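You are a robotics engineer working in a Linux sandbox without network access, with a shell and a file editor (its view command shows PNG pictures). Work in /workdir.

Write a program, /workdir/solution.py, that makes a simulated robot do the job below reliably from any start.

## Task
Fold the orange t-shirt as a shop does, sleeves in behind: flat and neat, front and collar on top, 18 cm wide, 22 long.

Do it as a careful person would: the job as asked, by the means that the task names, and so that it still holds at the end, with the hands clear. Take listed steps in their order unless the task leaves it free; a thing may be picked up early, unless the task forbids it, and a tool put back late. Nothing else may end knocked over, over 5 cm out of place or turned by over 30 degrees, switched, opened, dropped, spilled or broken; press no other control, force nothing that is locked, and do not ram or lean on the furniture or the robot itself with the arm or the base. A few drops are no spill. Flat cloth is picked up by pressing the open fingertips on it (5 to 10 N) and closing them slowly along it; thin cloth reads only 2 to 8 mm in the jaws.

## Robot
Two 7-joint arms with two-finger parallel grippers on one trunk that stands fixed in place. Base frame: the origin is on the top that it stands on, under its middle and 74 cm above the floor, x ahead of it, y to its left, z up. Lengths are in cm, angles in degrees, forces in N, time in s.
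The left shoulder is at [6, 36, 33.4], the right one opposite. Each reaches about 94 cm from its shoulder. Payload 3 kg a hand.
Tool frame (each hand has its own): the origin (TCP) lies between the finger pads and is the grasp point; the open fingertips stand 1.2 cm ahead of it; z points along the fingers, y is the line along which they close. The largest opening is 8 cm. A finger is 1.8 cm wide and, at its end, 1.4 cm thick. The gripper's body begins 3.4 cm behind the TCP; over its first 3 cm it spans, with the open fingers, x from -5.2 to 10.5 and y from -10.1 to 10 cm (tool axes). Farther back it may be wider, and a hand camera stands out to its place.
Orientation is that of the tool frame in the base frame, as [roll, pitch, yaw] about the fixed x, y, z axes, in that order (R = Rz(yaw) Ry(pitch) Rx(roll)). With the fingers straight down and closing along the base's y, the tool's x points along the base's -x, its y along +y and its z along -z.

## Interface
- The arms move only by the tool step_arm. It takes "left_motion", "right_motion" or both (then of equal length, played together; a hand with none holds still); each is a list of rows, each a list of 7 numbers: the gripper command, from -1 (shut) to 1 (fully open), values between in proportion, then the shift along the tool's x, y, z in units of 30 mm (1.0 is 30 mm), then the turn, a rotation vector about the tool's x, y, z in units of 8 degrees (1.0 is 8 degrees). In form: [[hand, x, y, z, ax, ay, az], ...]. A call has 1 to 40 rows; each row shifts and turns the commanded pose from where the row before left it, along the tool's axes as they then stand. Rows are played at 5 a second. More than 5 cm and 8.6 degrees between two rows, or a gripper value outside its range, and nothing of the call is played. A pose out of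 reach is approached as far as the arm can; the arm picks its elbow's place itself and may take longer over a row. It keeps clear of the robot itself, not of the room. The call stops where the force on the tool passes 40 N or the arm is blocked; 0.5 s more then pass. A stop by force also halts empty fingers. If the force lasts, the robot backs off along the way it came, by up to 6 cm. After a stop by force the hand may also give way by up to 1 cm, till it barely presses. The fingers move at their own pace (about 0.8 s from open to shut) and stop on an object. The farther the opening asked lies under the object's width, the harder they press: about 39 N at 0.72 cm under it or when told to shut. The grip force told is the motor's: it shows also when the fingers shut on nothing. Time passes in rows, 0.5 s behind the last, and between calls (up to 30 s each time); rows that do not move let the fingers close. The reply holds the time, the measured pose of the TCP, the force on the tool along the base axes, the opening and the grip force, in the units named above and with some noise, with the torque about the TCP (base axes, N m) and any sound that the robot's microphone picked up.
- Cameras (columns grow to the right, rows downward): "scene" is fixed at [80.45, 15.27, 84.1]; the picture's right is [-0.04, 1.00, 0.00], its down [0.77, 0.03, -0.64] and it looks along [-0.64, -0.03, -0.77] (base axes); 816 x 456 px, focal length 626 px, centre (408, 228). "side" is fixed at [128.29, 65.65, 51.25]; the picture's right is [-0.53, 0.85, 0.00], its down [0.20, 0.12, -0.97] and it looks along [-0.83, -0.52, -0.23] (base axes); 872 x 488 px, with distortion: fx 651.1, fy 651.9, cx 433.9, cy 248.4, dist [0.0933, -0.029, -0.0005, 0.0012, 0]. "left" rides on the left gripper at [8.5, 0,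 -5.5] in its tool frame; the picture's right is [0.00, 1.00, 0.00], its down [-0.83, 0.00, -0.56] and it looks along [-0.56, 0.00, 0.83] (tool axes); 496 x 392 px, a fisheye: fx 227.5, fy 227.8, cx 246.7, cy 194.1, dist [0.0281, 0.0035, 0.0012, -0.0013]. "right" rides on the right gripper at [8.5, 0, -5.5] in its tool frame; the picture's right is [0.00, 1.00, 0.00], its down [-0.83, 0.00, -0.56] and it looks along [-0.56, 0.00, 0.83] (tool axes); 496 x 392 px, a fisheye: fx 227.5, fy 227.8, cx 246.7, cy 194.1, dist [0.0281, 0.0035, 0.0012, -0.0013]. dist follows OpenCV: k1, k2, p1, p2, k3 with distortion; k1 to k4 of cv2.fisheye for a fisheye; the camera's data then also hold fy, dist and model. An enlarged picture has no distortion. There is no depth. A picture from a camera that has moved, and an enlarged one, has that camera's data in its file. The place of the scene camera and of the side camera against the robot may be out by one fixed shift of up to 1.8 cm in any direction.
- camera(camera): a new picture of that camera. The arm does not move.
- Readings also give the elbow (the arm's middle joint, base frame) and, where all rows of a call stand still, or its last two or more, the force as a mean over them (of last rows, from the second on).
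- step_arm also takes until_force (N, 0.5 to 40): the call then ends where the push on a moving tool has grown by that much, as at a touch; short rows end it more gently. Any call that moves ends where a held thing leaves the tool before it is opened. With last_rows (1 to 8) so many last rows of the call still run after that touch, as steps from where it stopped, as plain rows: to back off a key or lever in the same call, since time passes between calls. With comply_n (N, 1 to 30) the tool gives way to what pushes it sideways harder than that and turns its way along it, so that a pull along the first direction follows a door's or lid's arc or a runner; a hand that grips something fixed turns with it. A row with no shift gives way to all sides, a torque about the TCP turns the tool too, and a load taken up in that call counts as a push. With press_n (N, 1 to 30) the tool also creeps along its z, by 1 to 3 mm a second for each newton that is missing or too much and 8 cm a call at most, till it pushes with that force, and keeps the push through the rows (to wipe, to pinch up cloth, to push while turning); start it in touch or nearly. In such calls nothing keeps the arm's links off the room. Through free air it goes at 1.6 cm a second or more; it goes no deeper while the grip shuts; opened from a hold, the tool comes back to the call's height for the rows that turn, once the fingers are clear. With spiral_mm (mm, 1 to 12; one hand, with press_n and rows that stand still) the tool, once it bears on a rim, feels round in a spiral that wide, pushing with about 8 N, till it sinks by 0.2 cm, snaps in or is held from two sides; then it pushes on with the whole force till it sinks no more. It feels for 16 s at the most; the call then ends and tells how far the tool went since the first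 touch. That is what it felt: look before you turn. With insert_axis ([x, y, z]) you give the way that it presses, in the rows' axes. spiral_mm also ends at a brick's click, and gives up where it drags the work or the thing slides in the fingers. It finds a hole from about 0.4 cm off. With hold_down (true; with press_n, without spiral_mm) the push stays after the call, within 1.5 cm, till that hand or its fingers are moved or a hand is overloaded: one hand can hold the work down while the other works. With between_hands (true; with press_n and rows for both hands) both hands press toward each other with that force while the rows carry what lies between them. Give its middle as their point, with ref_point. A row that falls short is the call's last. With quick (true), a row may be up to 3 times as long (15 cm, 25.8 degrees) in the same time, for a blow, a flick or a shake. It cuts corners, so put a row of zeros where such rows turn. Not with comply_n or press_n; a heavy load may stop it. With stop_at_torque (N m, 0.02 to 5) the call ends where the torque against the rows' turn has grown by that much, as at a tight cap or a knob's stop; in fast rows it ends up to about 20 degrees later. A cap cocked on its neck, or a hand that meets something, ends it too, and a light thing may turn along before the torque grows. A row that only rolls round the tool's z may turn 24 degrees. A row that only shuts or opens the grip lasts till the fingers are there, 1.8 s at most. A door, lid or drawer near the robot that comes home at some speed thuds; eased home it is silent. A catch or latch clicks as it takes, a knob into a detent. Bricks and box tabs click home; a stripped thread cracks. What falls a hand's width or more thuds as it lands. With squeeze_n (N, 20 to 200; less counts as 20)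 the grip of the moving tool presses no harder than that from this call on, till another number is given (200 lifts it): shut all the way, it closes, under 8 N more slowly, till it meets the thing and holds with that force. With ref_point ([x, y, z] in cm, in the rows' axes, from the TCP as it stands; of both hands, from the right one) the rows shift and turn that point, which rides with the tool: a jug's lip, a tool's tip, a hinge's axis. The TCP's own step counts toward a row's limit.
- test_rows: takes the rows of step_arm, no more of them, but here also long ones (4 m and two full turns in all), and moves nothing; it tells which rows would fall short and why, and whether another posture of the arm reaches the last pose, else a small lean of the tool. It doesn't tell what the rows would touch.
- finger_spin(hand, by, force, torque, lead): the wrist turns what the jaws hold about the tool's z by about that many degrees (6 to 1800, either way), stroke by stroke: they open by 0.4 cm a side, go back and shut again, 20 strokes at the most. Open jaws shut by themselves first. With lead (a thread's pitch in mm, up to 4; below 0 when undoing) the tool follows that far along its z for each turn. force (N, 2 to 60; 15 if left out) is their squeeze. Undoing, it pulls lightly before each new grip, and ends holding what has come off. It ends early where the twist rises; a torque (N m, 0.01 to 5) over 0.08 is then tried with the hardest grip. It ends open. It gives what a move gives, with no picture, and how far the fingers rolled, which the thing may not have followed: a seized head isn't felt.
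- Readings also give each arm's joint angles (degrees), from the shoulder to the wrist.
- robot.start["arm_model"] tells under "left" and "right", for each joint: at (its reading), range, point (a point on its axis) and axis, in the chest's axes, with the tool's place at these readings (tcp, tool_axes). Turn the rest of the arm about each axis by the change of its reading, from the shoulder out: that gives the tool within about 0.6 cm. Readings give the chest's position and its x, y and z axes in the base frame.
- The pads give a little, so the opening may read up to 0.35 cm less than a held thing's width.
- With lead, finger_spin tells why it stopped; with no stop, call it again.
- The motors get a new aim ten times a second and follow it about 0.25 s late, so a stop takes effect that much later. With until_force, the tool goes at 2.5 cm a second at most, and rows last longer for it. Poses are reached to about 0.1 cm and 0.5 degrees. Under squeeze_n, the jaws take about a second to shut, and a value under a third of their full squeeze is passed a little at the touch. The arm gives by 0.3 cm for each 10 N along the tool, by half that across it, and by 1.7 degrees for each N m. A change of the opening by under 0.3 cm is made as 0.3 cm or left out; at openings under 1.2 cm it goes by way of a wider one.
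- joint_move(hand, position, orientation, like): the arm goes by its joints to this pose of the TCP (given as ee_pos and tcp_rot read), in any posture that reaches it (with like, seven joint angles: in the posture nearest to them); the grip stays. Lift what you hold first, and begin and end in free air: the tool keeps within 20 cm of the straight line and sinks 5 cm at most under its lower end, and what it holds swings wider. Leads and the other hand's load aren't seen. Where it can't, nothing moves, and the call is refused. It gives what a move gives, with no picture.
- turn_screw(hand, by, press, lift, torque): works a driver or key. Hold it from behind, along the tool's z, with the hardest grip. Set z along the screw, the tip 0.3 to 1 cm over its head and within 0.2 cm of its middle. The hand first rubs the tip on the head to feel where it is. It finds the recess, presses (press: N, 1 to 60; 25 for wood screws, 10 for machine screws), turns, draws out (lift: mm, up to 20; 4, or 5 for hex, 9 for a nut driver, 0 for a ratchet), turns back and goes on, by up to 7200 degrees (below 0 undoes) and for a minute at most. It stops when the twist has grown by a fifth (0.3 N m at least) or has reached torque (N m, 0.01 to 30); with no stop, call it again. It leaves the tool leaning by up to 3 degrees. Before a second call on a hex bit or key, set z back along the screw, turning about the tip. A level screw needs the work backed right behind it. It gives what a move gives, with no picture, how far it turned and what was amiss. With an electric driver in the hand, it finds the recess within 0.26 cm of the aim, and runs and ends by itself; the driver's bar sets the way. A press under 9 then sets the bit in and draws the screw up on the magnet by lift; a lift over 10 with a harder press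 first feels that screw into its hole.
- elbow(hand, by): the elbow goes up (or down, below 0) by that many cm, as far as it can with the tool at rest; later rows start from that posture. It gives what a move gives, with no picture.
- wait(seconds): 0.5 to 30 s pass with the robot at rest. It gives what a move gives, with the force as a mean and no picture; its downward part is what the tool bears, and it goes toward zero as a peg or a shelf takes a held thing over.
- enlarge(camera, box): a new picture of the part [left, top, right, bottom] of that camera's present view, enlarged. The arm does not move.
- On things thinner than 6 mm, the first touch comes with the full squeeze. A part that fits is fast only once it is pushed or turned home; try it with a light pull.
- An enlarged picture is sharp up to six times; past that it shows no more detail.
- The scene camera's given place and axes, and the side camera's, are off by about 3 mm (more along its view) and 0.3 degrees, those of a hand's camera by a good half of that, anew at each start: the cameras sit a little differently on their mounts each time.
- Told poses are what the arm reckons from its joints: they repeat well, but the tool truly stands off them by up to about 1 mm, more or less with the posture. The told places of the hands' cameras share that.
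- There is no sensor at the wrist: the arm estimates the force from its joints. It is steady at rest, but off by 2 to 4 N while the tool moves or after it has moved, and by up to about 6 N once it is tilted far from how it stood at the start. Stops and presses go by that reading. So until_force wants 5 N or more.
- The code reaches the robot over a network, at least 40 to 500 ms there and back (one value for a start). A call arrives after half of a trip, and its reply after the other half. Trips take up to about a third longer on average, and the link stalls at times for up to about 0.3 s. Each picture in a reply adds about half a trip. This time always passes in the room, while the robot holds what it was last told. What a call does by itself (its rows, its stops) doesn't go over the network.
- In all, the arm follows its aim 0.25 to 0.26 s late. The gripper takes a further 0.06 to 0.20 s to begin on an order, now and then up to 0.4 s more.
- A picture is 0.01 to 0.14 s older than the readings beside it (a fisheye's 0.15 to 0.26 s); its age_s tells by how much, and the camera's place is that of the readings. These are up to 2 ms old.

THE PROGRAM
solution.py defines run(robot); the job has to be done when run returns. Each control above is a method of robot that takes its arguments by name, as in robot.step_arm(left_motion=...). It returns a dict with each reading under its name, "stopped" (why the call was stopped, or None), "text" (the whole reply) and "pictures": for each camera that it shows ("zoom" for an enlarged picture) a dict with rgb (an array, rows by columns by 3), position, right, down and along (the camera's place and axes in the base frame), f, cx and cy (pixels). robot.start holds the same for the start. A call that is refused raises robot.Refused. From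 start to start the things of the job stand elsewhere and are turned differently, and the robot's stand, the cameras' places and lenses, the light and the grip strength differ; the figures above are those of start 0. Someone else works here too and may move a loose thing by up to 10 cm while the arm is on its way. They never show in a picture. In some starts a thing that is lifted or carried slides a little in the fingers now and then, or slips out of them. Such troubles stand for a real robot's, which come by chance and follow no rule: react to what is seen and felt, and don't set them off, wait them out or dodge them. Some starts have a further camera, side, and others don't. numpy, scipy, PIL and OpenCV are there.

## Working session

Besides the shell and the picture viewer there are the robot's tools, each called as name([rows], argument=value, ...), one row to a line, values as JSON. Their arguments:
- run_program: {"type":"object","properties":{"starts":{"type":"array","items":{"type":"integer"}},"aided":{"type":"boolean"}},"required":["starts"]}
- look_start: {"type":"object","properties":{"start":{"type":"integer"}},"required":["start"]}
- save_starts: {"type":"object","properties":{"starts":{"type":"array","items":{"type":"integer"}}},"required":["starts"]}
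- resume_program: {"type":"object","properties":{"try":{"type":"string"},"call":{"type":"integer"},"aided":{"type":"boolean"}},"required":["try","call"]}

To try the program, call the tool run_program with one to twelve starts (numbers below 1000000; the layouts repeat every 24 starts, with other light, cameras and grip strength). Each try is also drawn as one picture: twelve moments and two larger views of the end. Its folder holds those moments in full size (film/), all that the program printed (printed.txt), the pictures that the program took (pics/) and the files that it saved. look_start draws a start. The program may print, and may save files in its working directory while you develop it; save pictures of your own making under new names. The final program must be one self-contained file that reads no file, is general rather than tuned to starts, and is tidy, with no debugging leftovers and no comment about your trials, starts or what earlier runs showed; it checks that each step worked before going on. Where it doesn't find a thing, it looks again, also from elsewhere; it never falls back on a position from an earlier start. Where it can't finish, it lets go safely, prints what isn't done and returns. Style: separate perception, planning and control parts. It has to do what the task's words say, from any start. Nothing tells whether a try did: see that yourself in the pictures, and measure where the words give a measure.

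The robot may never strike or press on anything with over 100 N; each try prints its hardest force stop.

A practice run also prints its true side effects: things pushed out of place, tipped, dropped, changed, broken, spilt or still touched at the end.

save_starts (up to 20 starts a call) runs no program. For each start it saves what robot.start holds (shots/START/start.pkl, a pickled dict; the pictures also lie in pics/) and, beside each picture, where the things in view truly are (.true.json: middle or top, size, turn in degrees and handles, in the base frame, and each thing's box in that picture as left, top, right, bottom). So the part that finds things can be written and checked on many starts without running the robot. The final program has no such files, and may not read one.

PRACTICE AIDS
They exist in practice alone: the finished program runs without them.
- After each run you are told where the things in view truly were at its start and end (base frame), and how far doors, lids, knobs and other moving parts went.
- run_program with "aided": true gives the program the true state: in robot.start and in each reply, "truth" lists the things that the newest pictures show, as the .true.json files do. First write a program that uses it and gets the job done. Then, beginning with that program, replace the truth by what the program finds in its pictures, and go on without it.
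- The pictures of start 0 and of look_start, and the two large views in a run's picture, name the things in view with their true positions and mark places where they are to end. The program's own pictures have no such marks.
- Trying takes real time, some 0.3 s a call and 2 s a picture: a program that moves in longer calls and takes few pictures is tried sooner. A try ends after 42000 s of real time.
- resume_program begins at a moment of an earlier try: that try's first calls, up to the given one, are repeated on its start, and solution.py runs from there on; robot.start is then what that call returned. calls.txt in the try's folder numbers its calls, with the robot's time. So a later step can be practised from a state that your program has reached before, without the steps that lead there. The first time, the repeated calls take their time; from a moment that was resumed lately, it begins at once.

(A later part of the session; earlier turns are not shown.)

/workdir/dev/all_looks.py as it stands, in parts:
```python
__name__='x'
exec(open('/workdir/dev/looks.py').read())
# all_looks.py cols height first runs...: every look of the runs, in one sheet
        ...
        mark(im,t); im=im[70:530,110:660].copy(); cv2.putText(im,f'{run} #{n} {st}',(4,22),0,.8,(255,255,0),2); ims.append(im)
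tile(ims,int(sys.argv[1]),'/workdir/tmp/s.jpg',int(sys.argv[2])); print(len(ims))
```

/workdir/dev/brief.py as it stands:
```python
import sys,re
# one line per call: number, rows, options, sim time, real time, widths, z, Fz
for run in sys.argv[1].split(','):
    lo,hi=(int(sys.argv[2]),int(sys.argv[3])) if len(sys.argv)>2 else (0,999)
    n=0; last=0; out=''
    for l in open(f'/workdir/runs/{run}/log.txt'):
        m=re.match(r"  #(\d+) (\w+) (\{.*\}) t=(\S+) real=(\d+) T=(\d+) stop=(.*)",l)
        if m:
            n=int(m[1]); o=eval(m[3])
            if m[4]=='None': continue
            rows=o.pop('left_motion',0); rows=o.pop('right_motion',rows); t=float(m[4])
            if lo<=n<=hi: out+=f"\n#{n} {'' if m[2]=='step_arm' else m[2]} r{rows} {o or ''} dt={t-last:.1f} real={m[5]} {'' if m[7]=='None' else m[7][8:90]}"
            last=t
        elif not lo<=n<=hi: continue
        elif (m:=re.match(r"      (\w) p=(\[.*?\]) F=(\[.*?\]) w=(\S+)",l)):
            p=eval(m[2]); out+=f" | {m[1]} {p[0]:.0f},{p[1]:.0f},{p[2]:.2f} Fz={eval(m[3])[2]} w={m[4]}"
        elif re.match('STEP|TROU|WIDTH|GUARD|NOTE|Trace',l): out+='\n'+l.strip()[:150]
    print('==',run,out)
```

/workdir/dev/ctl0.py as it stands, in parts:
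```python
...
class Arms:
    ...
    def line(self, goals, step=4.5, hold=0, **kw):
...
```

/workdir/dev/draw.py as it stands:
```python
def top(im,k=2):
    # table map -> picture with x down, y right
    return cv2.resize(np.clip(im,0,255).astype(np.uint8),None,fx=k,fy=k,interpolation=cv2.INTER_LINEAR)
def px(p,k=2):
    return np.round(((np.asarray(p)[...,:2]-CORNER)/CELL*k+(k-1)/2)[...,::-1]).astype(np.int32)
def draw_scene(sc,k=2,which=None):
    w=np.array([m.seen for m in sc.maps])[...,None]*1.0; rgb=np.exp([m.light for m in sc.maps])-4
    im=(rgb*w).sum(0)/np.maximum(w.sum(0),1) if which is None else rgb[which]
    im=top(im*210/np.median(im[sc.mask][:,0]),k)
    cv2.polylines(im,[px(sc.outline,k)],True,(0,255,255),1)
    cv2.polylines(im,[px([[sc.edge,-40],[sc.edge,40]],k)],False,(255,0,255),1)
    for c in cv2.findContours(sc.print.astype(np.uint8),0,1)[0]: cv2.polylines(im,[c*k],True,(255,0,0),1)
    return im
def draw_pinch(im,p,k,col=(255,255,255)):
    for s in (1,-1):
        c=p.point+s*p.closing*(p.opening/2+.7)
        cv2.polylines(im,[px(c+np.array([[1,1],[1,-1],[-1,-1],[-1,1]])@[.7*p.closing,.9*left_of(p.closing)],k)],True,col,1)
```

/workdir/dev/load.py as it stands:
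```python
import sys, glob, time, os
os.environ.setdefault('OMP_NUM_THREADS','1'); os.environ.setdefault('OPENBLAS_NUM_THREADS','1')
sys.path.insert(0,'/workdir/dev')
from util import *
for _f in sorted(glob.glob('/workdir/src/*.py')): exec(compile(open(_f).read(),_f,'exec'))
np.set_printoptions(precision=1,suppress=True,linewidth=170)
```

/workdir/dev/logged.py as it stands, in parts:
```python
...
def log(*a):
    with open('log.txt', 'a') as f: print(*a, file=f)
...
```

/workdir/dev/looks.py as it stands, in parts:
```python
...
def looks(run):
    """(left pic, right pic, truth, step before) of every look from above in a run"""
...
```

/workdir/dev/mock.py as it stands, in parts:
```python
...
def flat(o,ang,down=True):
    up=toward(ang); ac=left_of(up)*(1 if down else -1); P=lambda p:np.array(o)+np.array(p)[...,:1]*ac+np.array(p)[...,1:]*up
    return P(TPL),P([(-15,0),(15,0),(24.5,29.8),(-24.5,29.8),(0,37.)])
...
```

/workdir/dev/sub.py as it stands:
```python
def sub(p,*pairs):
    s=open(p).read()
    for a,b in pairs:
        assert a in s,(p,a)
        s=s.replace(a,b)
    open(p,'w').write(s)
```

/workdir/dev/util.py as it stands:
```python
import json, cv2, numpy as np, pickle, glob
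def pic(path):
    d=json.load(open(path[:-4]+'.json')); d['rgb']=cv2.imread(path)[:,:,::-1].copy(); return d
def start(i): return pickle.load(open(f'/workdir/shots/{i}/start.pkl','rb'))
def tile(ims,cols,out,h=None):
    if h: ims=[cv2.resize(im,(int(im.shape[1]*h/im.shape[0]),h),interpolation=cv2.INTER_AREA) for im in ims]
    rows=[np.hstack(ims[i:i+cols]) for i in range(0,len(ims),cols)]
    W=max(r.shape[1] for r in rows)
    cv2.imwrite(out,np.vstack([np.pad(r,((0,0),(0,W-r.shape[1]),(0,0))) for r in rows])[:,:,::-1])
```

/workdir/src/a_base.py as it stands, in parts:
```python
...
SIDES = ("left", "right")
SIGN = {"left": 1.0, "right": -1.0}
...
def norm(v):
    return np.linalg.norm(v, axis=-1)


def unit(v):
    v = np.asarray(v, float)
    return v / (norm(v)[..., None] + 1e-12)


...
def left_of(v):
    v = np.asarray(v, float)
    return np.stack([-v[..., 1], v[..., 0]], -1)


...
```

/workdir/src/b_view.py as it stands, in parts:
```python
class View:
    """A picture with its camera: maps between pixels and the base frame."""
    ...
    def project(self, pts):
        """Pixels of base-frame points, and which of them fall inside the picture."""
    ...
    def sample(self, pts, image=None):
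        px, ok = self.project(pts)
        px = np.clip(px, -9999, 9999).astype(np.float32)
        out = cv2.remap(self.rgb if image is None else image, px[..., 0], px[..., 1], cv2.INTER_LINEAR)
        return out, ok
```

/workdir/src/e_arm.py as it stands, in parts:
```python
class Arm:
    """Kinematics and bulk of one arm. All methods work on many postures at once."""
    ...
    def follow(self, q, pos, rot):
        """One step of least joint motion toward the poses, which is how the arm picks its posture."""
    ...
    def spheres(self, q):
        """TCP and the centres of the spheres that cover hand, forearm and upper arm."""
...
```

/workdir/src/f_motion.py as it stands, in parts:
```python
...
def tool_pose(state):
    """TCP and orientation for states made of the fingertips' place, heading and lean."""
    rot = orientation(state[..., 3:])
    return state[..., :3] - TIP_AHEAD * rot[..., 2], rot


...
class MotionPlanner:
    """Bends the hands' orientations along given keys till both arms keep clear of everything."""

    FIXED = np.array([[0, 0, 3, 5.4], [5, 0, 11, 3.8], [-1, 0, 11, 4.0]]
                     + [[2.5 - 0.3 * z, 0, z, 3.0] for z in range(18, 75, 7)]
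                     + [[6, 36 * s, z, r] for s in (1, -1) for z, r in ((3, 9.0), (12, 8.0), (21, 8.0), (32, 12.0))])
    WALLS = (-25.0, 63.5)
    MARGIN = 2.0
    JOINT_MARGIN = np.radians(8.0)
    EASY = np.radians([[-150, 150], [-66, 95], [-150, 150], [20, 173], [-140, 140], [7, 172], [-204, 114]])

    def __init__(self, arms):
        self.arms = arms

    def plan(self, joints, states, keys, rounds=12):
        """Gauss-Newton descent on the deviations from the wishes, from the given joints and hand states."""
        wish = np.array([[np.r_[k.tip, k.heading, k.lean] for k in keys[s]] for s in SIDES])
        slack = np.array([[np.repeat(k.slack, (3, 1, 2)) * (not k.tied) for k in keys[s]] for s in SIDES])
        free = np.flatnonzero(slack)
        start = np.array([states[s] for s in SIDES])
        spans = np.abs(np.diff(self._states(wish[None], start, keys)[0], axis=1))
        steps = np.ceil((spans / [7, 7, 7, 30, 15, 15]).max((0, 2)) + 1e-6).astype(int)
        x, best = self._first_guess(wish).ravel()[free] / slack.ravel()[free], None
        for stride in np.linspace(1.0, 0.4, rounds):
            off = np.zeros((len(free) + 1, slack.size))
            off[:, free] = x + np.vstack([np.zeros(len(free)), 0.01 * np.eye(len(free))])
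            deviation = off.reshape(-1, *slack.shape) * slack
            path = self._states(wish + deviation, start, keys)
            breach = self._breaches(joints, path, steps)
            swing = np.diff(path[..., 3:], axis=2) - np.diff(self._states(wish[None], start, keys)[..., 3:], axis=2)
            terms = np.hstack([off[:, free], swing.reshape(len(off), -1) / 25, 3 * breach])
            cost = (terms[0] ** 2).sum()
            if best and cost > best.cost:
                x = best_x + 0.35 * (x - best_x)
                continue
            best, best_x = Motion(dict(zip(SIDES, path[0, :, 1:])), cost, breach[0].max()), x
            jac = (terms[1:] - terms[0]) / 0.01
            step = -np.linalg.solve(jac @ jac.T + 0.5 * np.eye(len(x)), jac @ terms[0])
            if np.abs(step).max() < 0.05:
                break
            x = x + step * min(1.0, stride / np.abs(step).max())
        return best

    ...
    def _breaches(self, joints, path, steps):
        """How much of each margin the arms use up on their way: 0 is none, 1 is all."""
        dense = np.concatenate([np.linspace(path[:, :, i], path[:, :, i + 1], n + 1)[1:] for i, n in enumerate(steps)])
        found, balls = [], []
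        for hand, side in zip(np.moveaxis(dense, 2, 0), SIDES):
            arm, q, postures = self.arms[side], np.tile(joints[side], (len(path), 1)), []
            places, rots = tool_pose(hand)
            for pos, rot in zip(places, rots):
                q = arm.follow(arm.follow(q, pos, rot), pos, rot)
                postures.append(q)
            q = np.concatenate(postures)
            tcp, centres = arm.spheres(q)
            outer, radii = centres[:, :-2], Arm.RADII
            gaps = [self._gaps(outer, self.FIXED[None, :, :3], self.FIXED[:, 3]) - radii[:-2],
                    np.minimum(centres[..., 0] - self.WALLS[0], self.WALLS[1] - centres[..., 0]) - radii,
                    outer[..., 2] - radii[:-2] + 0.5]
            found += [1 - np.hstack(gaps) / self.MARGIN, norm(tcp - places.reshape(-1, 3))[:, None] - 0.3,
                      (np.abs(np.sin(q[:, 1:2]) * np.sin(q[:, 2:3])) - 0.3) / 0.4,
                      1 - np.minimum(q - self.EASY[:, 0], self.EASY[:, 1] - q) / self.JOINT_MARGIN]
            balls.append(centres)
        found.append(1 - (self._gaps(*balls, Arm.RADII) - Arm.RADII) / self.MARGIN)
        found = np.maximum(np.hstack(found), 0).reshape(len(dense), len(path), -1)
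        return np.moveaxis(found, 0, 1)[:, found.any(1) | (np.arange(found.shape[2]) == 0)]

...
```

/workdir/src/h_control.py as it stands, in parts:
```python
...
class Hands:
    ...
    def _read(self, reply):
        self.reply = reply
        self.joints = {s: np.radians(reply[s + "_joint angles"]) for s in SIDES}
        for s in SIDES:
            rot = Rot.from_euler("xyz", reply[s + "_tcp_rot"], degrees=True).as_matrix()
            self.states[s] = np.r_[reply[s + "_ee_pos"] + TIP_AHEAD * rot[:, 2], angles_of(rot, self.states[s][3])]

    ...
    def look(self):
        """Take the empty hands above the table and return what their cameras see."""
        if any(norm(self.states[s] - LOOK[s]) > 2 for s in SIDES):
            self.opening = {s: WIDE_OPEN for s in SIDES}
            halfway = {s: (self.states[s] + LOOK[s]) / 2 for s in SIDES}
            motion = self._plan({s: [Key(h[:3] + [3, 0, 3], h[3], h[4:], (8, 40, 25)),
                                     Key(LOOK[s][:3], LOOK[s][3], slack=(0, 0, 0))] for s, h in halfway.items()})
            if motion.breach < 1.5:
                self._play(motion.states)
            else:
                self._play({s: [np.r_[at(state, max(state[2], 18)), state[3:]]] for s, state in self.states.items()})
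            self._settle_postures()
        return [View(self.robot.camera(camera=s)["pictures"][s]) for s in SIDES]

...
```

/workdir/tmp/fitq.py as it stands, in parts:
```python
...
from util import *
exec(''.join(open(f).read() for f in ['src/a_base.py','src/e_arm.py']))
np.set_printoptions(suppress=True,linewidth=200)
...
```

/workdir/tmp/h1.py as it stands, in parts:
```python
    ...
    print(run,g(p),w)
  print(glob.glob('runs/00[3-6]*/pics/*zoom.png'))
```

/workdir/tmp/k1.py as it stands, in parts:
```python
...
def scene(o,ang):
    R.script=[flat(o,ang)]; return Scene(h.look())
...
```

```bash
cd /workdir; grep -h "#30 " runs/008_start13/log.txt | cut -c150-330; cat > dev/gap.py <<'E'
exec(open('/workdir/dev/load.py').read())
S=start(3); arms={s:Arm(s,S['arm_model'][s],np.array(S['chest position'])) for s in SIDES}; F=MotionPlanner.FIXED
def gaps(ql,qr,goal=None):
    c={};Q={}
    for i,(s,q) in enumerate(zip(SIDES,(ql,qr))):
        q=np.radians([q])
        if goal:
            p,R=tool_pose(np.array(goal[i],float))
            for _ in range(5): q=arms[s].follow(q,p[None],R[None])
        c[s]=arms[s].spheres(q)[1][0]; Q[s]=q
    d=norm(c['left'][:,None]-c['right'])-Arm.RADII[:,None]-Arm.RADII
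    o=[('arms',[(int(k//d.shape[1]),int(k%d.shape[1]),round(float(d.flat[k]),1)) for k in np.argsort(d.ravel())[:4]])]
    for s in SIDES:
        d=norm(c[s][:-2,None]-F[:,:3])-Arm.RADII[:-2,None]-F[:,3]
        o.append((s,[(int(k//d.shape[1]),F[k%d.shape[1]].tolist(),round(float(d.flat[k]),1)) for k in np.argsort(d.ravel())[:1]]))
    return o,Q
E
cat > tmp/g1.py <<'E'
exec(open('/workdir/dev/gap.py').read())
print('hit',gaps([36,-11,16,166,17,33,1],[63,-11,1,168,22,31,-131],[[25.1,8.6,8.4,-24.4,9.9,-4.5],[15.4,-5.4,8.3,190.7,12,2.3]])[0])
print('hit',gaps([34,-9,18,165,16,32,-1],[64,-12,-1,168,19,32,-130],[[25.5,8.5,8.4,-29.3,9.2,-5.1],[15.6,-5.6,8.3,193.1,11.4,2.6]])[0])
print('hit',gaps([25,15,17,132,11,54,12],[78,-4,-23,164,73,16,-118],[[39.6,0,7.5,-7.9,28.4,-3.9],[24.7,-6.6,7.9,108.2,6.8,-20.8]])[0])
for a,b in (([72,13,-15,166,16,27,-188],[47,15,12,164,-5,12,17]),([-1,16,18,155,52,16,-110],[51,44,28,107,-9,43,-28]),([12,16,8,154,65,16,-78],[53,43,26,109,-6,41,-73]),([63,34,14,111,-10,49,-151],[1,11,19,152,30,25,40]),([69,31,12,124,-1,33,-94],[25,17,7,152,85,14,-195]),([-2,16,19,155,50,16,-61],[51,45,29,106,-10,46,-71])): print(gaps(a,b)[0])
print(json.dumps(S['arm_model']['left']))
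E
python3 tmp/g1.py; ls runs/008_start17/pics runs/008_start8/pics | grep png | tr '\n' ' '; cat runs/008_start17/calls.txt | head -8 | cut -c1-150
```

```text
l passed its limit at 50 N (the readings are from after the stop); the commanded pose is now the measured one
hit [('arms', [(0, 7, 0.7), (2, 8, 1.2), (0, 8, 1.3), (0, 5, 1.3)]), ('left', [(16, [6.0, 36.0, 32.0, 12.0], 10.5)]), ('right', [(1, [5.0, 0.0, 11.0, 3.8], 5.0)])]
hit [('arms', [(0, 7, 0.8), (2, 8, 1.1), (0, 5, 1.2), (0, 8, 1.3)]), ('left', [(16, [6.0, 36.0, 32.0, 12.0], 10.5)]), ('right', [(1, [5.0, 0.0, 11.0, 3.8], 4.8)])]
hit [('arms', [(7, 1, 3.8), (0, 1, 3.8), (7, 3, 3.9), (0, 3, 4.0)]), ('left', [(17, [6.0, 36.0, 32.0, 12.0], 22.1)]), ('right', [(13, [6.0, -36.0, 32.0, 12.0], 10.0)])]
[('arms', [(12, 12, 5.6), (12, 11, 7.1), (3, 2, 7.2), (3, 0, 7.7)]), ('left', [(13, [6.0, 36.0, 32.0, 12.0], 7.3)]), ('right', [(2, [5.0, 0.0, 11.0, 3.8], 4.3)])]
[('arms', [(13, 12, 2.3), (0, 3, 3.7), (13, 11, 3.9), (2, 3, 4.3)]), ('left', [(13, [6.0, 36.0, 32.0, 12.0], 13.6)]), ('right', [(14, [6.0, 36.0, 32.0, 12.0], 2.6)])]
[('arms', [(13, 12, 2.7), (13, 11, 4.5), (13, 13, 6.8), (13, 10, 8.2)]), ('left', [(13, [6.0, 36.0, 32.0, 12.0], 14.2)]), ('right', [(9, [6.0, 36.0, 12.0, 8.0], 2.8)])]
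[('arms', [(12, 13, 5.8), (11, 13, 6.1), (2, 7, 7.1), (12, 15, 7.2)]), ('left', [(12, [6.0, -36.0, 32.0, 12.0], 1.3)]), ('right', [(16, [6.0, -36.0, 32.0, 12.0], 14.4)])]
[('arms', [(12, 13, 7.2), (11, 13, 7.7), (13, 13, 9.3), (10, 13, 9.9)]), ('left', [(12, [6.0, -36.0, 32.0, 12.0], 2.2)]), ('right', [(13, [6.0, -36.0, 32.0, 12.0], 15.3)])]
[('arms', [(13, 12, 2.9), (13, 11, 4.8), (13, 13, 6.6), (15, 12, 8.2)]), ('left', [(13, [6.0, 36.0, 32.0, 12.0], 13.6)]), ('right', [(12, [6.0, 36.0, 32.0, 12.0], 1.9)])]
{"at": [-1.41, -17.02, 0.5, 137.49, 0.15, 59.46, -1.06], "range": [[-164.0, 164.0], [-99.0, 99.0], [-164.0, 164.0], [6.0, 174.0], [-164.0, 164.0], [-33.0, 179.0], [-209.0, 119.0]], "point": [[6.0, 36.0, 0.0], [6.0, 36.0, 0.0], [-3.24, 35.77, 30.22], [4.64, 35.89, 32.63], [41.92, 36.53, 20.27], [41.92, 36.53, 20.27], [50.73, 36.69, 9.58]], "axis": [[0.0, 0.0, -1.0], [-0.0246, 0.9997, 0.0], [0.2925, 0.0072, -0.9562], [-0.0162, 0.9999, 0.0026], [-0.8617, -0.0153, 0.5072], [-0.0175, 0.9998, 0.0003], [-0.0011, -0.0004, 1.0]], "slides": [false, false, false, false, false, false, false], "tcp": [50.74, 36.69, -0.42], "tool_axes": [[-1.0, 0.001, -0.0011], [0.001, 1.0, 0.0004], [0.0011, 0.0004, -1.0]]}
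000_left.png 000_right.png 000_scene.png 000_side.png 002_left.png 003_right.png 004_zoom.png 008_left.png 009_right.png 010_zoom.png 014_left.png 015_right.png 016_zoom.png 019_left.png 020_right.png 027_scene.png 031_scene.png 038_left.png 039_right.png 040_zoom.png 043_left.png 044_right.png 051_scene.png 053_scene.png 059_left.png 060_right.png 061_zoom.png 064_left.png 065_right.png 075_scene.png 000_left.png 000_right.png 000_scene.png 000_side.png 002_left.png 003_right.png 004_zoom.png 007_left.png 008_right.png 018_scene.png 022_scene.png 030_left.png 031_right.png 032_zoom.png 035_left.png 036_right.png 043_scene.png 051_left.png 052_right.png 053_zoom.png 056_left.png 057_right.png 1 3.5 s step_arm
2 3.6 s camera
3 3.7 s camera
4 4.0 s enlarge
5 19.4 s step_arm
6 22.4 s step_arm
7 22.5 s camera
8 22.6 s camera
```

```bash
cd /workdir; python3 dev/brief.py 008_start13 25 33 | cut -c1-170; grep -A2 "#29 " runs/008_start13/log.txt | cut -c1-120; cat > tmp/g2.py <<'E'
exec(open('/workdir/dev/gap.py').read())
cands=[]
for i in range(24):
    s=start(i)
    for cam in ('scene','side','left','right'):
        v=View(s['pictures'][cam])
        for k in SIDES:
            if k==cam: continue
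            R=Rot.from_euler('xyz',s[k+'_tcp_rot'],degrees=True).as_matrix(); c=s[k+'_ee_pos']+(Arm.HAND[:,:3]*[1,SIGN[k],1])@R.T
            p,ok=v.project(c); d=norm(c-v.pos)
            if ok[:11].all(): cands.append((v.focal[0]/d[7],i,cam,k,unit(v.pos-c[7])@R,c))
ims=[];dirs=[]
for sc,i,cam,k,dr,c in sorted(cands,key=lambda c:-c[0]):
    if any(dr@d>.9 for d in dirs): continue
    dirs.append(dr); v=View(start(i)['pictures'][cam]); p=v.project(c)[0]; z=14/sc; m=p[[4,5,7,10]].mean(0)
    im=cv2.warpAffine(v.rgb,np.array([[z,0,230-z*m[0]],[0,z,190-z*m[1]]]),(460,380),flags=cv2.INTER_CUBIC)
    for q,cc,r in zip(p,c,Arm.HAND[:,3]): cv2.circle(im,np.int32((q-m)*z+[230,190]),int(r*z*v.focal[0]/norm(cc-v.pos)),(255,0,0),1)
    cv2.putText(im,f'{i} {cam} {k} {dr}',(4,18),0,.55,(255,255,0),2); ims.append(im)
tile(ims[:6],3,'tmp/s.jpg')
E
python3 tmp/g2.py
```

```text
== 008_start13 
#25  r20  dt=15.5 real=46  | l 22,15,8.83 Fz=2.0 w=3.55 | r 21,-8,9.50 Fz=1.4 w=3.58
#28  r4  dt=2.7 real=103  | l 20,18,1.78 Fz=0.7 w=3.25 | r 20,-9,1.62 Fz=3.4 w=3.3
#29  r1  dt=0.9 real=66  | l 20,18,1.73 Fz=6.1 w=3.27 | r 20,-9,1.60 Fz=6.2 w=3.29
#30  r1 {'squeeze_n': 20} dt=1.2 real=102 in row 1 (right hand): the force on the tool passed its limit at 50 N (the reading | l 20,18,1.72 Fz=2.5 w=1.33 | r 20,-9,1.71 F
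#31  r17  dt=4.1 real=285  | l 13,-27,41.03 Fz=0.4 w=0.32 | r 37,-27,41.03 Fz=-1.2 w=0.0
TROUBLE there is no cloth between the fingers ['run', 'by_hem', 'carry', '_check_hold']
#32  r13  dt=3.4 real=274  | l 30,12,8.14 Fz=0.7 w=0.32 | r 30,-12,8.03 Fz=-0.1 w=0.0
TROUBLE2 there is no cloth between the fingers
#33  r1  dt=1.4 real=122  | l 30,12,8.12 Fz=1.6 w=5.03 | r 30,-12,8.04 Fz=-0.1 w=5.05
  #29 step_arm {'left_motion': 1, 'right_motion': 1} t=74.1 real=66 T=1853 stop=None
      l p=[20.01, 17.65, 1.73] F=[-0.1, 0.9, 6.1] w=3.27 q=[72, 13, -16, 166, 16, 27, -188]
      r p=[19.78, -9.32, 1.6] F=[2.0, -2.2, 6.2] w=3.29 q=[46, 16, 13, 164, -5, 12, 17]
```

View /workdir/tmp/s.jpg

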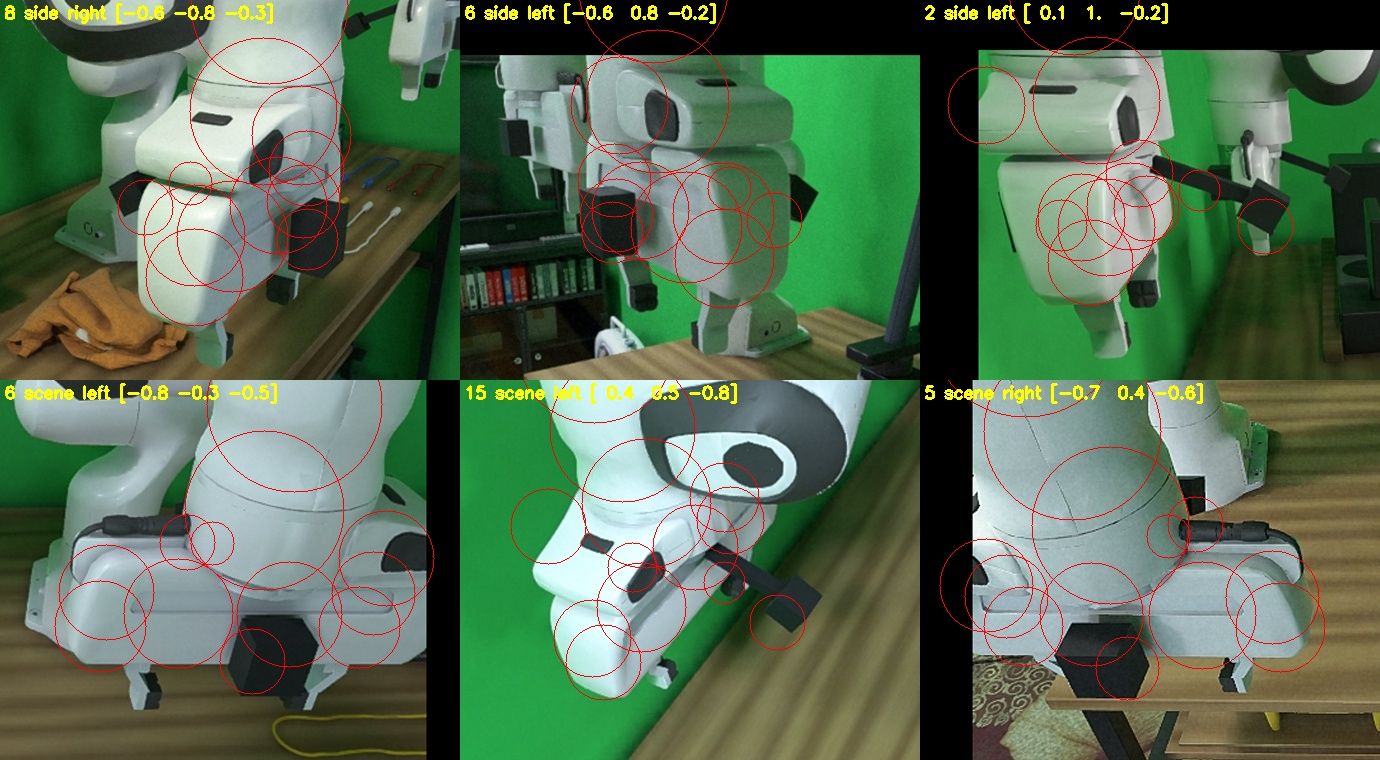

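```bash
cd /workdir; cat > tmp/p.py <<'E'
import sys; sys.path.insert(0,'dev')
from sub import sub
s=open('src/e_arm.py').read(); a=s.index('    HAND = '); b=s.index('    RADII')
s=s[:a]+'''    HAND = np.array([[0, -7.8, -5.5, 3.0], [0, 7.8, -5.5, 3.0], [0, -7.8, -9.5, 3.5], [0, 7.8, -9, 3.3],
                     [0, -3.2, -7.2, 3.9], [0, 3.2, -7.2, 3.9], [-3.6, 0, -6.3, 2.9], [9.1, 0, -7, 2.6],
                     [5.5, 0, -8.7, 1.8], [-4.0, 4.3, -13.5, 3.9], [0, 0, -14, 4.8], [0, 0, -20, 4.8], [0, 0, -26, 5.0]])
'''+s[b:]
open('src/e_arm.py','w').write(s)
sub('src/f_motion.py',('((3, 9.0), (12, 8.0), (21, 8.0), (32, 12.0))','((3, 10.0), (12, 11.0), (21, 11.0), (32, 15.0))'),
('[7, 7, 7, 30, 15, 15]','[7, 7, 7, 22, 15, 15]'),('- Arm.RADII) / self.MARGIN)\n        found = np','- Arm.RADII - 0.8) / self.MARGIN)\n        found = np'))
E
python3 tmp/p.py; python3 tmp/g1.py | head -3 | cut -c1-90
cat > solution.py <<'E'
import time
def run(robot):
    print(time.time()); robot.wait(seconds=5); print(time.time())
E
```

```text
hit [('arms', [(0, 7, -0.3), (2, 8, -0.1), (2, 10, 0.3), (2, 7, 0.4)]), ('left', [(16, [6.
hit [('arms', [(0, 7, -0.2), (2, 8, -0.2), (2, 10, 0.3), (0, 5, 0.3)]), ('left', [(16, [6.
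hit [('arms', [(7, 3, 2.9), (0, 1, 3.0), (0, 3, 3.0), (7, 1, 3.5)]), ('left', [(17, [6.0, 
```

resume_program(try="008_start1", call=1, aided=true)

```text
start 1: the program ran to its end; ended at 10 s after 1 calls; force stops 0; side effects: none; picture: runs/009_start1/film.png
truly, at the start (base frame, cm): orange t-shirt middle [22.6, -6.6, 2.8], its own corners (two of the hem, then the upper outer ends) [[19.9, -12.6, 0.2], [29.0, -11.0, 0.2], [32.1, -8.3, 0.1], [13.8, -9.9, 0.1]], the middle of its top edge [25.9, 3.0, 0.2], 20% lying open; small screen middle [33.5, -61.0, 11.3], turned -90.0 degrees
truly, at the end (base frame, cm): orange t-shirt middle [22.6, -6.6, 2.8], its own corners (two of the hem, then the upper outer ends) [[19.9, -12.6, 0.2], [29.0, -11.0, 0.2], [32.1, -8.3, 0.1], [13.8, -9.9, 0.1]], the middle of its top edge [25.9, 3.0, 0.2], 20% lying open
1798755083.7986631
1798755097.548843
```

resume_program(try="008_start2", call=1, aided=true)

```text
start 2: the program ran to its end; ended at 10 s after 1 calls; force stops 0; side effects: none; picture: runs/010_start2/film.png
truly, at the start (base frame, cm): orange t-shirt middle [21.1, -0.8, 2.8], its own corners (two of the hem, then the upper outer ends) [[18.9, -6.9, 0.2], [27.8, -4.7, 0.2], [30.7, -1.9, 0.1], [12.6, -4.6, 0.1]], the middle of its top edge [23.9, 9.0, 0.2], 21% lying open; small screen middle [33.5, -61.0, 11.3], turned -90.0 degrees
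truly, at the end (base frame, cm): orange t-shirt middle [21.1, -0.8, 2.8], its own corners (two of the hem, then the upper outer ends) [[18.9, -6.9, 0.2], [27.8, -4.7, 0.2], [30.7, -1.9, 0.1], [12.6, -4.6, 0.1]], the middle of its top edge [23.9, 9.0, 0.2], 21% lying open
1798755154.5132575
1798755164.923633
```

```bash
cd /workdir; cat > tmp/t1.py <<'E'
__name__='x'
exec(open('/workdir/dev/looks.py').read())
run='runs/008_start1'; z=sorted(glob.glob(run+'/pics/*zoom.png'))[-1]; a,b,t,_,_=looks(run)[-1]
o=np.array([32.05,18.5]); up=unit([0.003,-1]); ac=left_of(up); k=14
uv=np.stack(np.meshgrid(np.arange(-28,28,1/k),np.arange(44,-4,-1/k)),-1); g=np.dstack([o+uv[...,:1]*ac+uv[...,1:]*up,np.full(uv.shape[:2],.3)])
ims=[]
for p in (z,b):
    im=View(pic(p)).sample(g)[0]; im=np.clip(im*1.4,0,255).astype(np.uint8)
    for u in range(-25,26,5): cv2.line(im,((u+28)*k,0),((u+28)*k,999),(255,255,255) if u==0 else (90,90,160),1); cv2.putText(im,str(u),((u+28)*k,12),0,.4,(255,255,0))
    for v in range(0,41,5): cv2.line(im,(0,(44-v)*k),(999,(44-v)*k),(90,90,160),1); cv2.putText(im,str(v),(0,(44-v)*k),0,.4,(255,255,0))
    ims.append(im)
tile(ims,2,'tmp/s.jpg'); print(t)
E
python3 tmp/t1.py
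```

```text
{'name': 'orange t-shirt', 'centre': [32.4, -0.7, 0.4], 'corners': [[47.8, 18.3, 1.9], [17.5, 18.5, 0.5], [9.7, -10.1, 0.1], [55.7, -12.3, 0.9]], 'top_z': 2.7, 'own_corners': [[17.3, 16.2, 1.8], [46.7, 16.0, 1.8], [55.7, -12.3, 0.9], [9.7, -10.1, 0.1]], 'lies_open': 0.87, 'neck': [32.1, -20.4, 0.2]}
```

View /workdir/tmp/s.jpg

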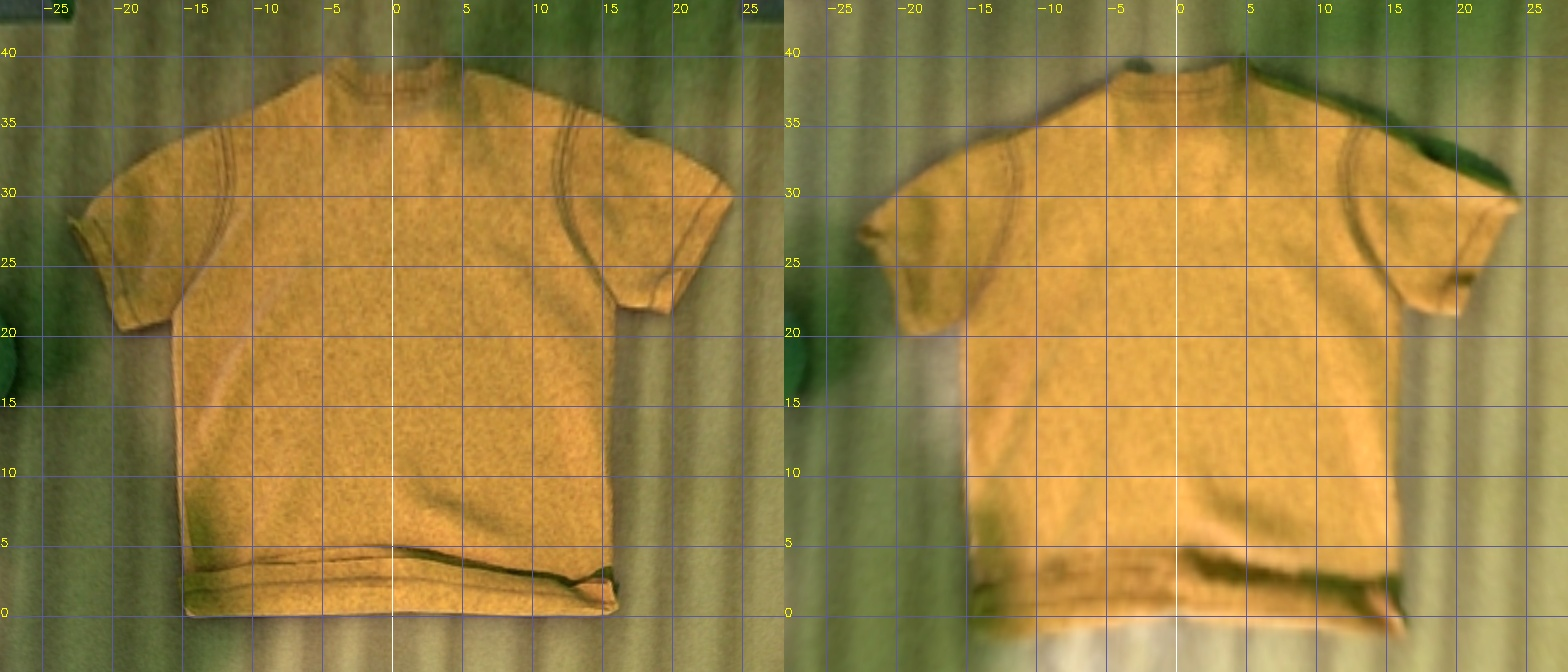

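```bash
cd /workdir; cat > tmp/t2.py <<'E'
exec(open('/workdir/dev/load.py').read())
import re
ims=[]
for run in sys.argv[2:]:
    run='runs/008_start'+run; S=sorted(glob.glob(run+'/pics/*scene.png'))[1:]; L=open(run+'/log.txt').read().split('\n'); P=[]; last={}
    for l in L:
        if m:=re.match(r"      (\w) p=(\[.*?\])",l): last[m[1]]=eval(m[2])
        if "'camera': 'scene'" in l: P.append(np.mean(list(last.values()),0))
    for k in map(int,sys.argv[1].split(',')):
        v=View(pic(S[k])); c=P[k]-[0,0,18*(P[k][2]>20)]; m=v.project(c)[0]; z=(7 if P[k][2]>20 else 9)*norm(c-v.pos)/v.focal[0]
        im=cv2.warpAffine(v.rgb,np.array([[z,0,200-z*m[0]],[0,z,190-z*m[1]]]),(400,380),flags=cv2.INTER_CUBIC); cv2.putText(im,run[9:],(4,18),0,.6,(255,255,0),2); ims.append(im)
tile(ims,4,'tmp/s.jpg')
E
python3 tmp/t2.py 2,3 1 5 8 10 11 12
```

```text
Traceback (most recent call last):
  File "/workdir/tmp/t2.py", line 10, in <module>
    v=View(pic(S[k])); c=P[k]-[0,0,18*(P[k][2]>20)]; m=v.project(c)[0]; z=(7 if P[k][2]>20 else 9)*norm(c-v.pos)/v.focal[0]
               ~^^^
IndexError: list index out of range
```

View /workdir/tmp/s.jpg

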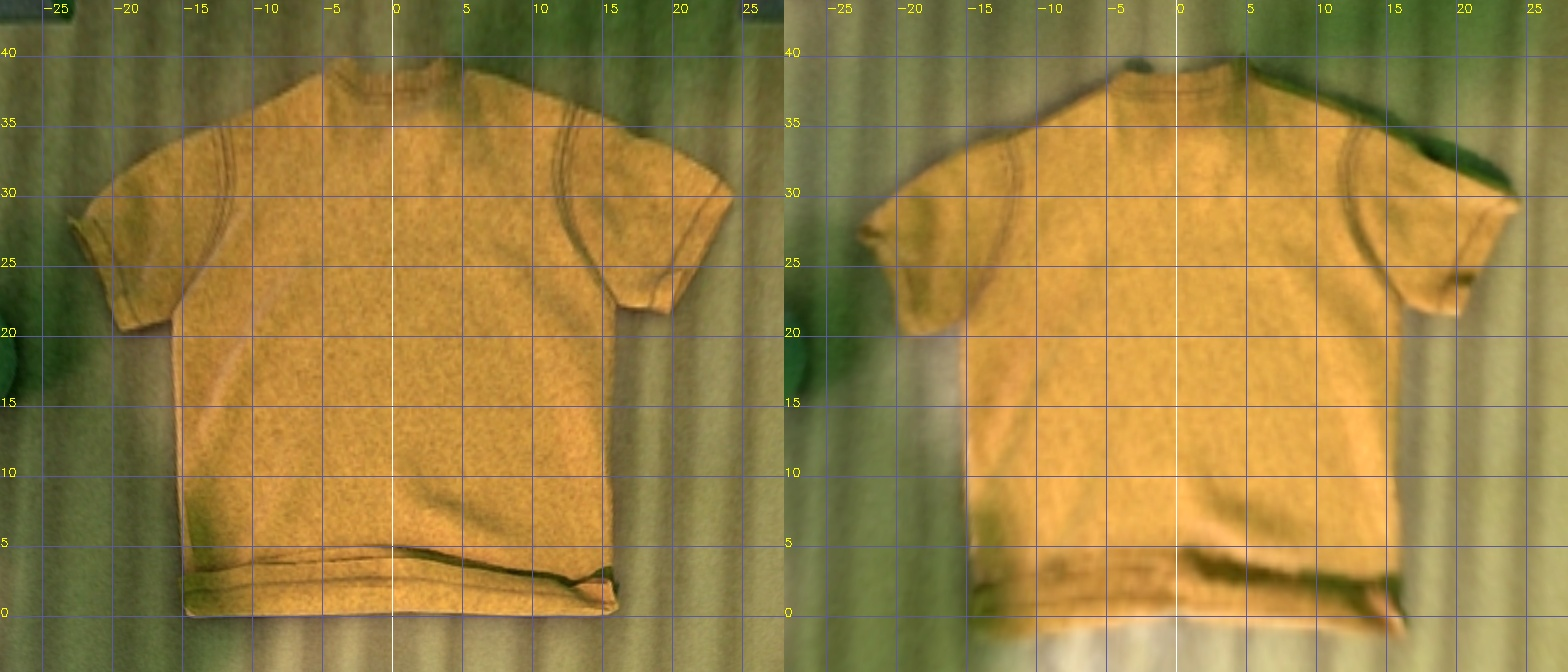

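```bash
cd /workdir; python3 tmp/t2.py -2,-1 1 2 6 10 11 17 && echo ok
```

```text
ok
```

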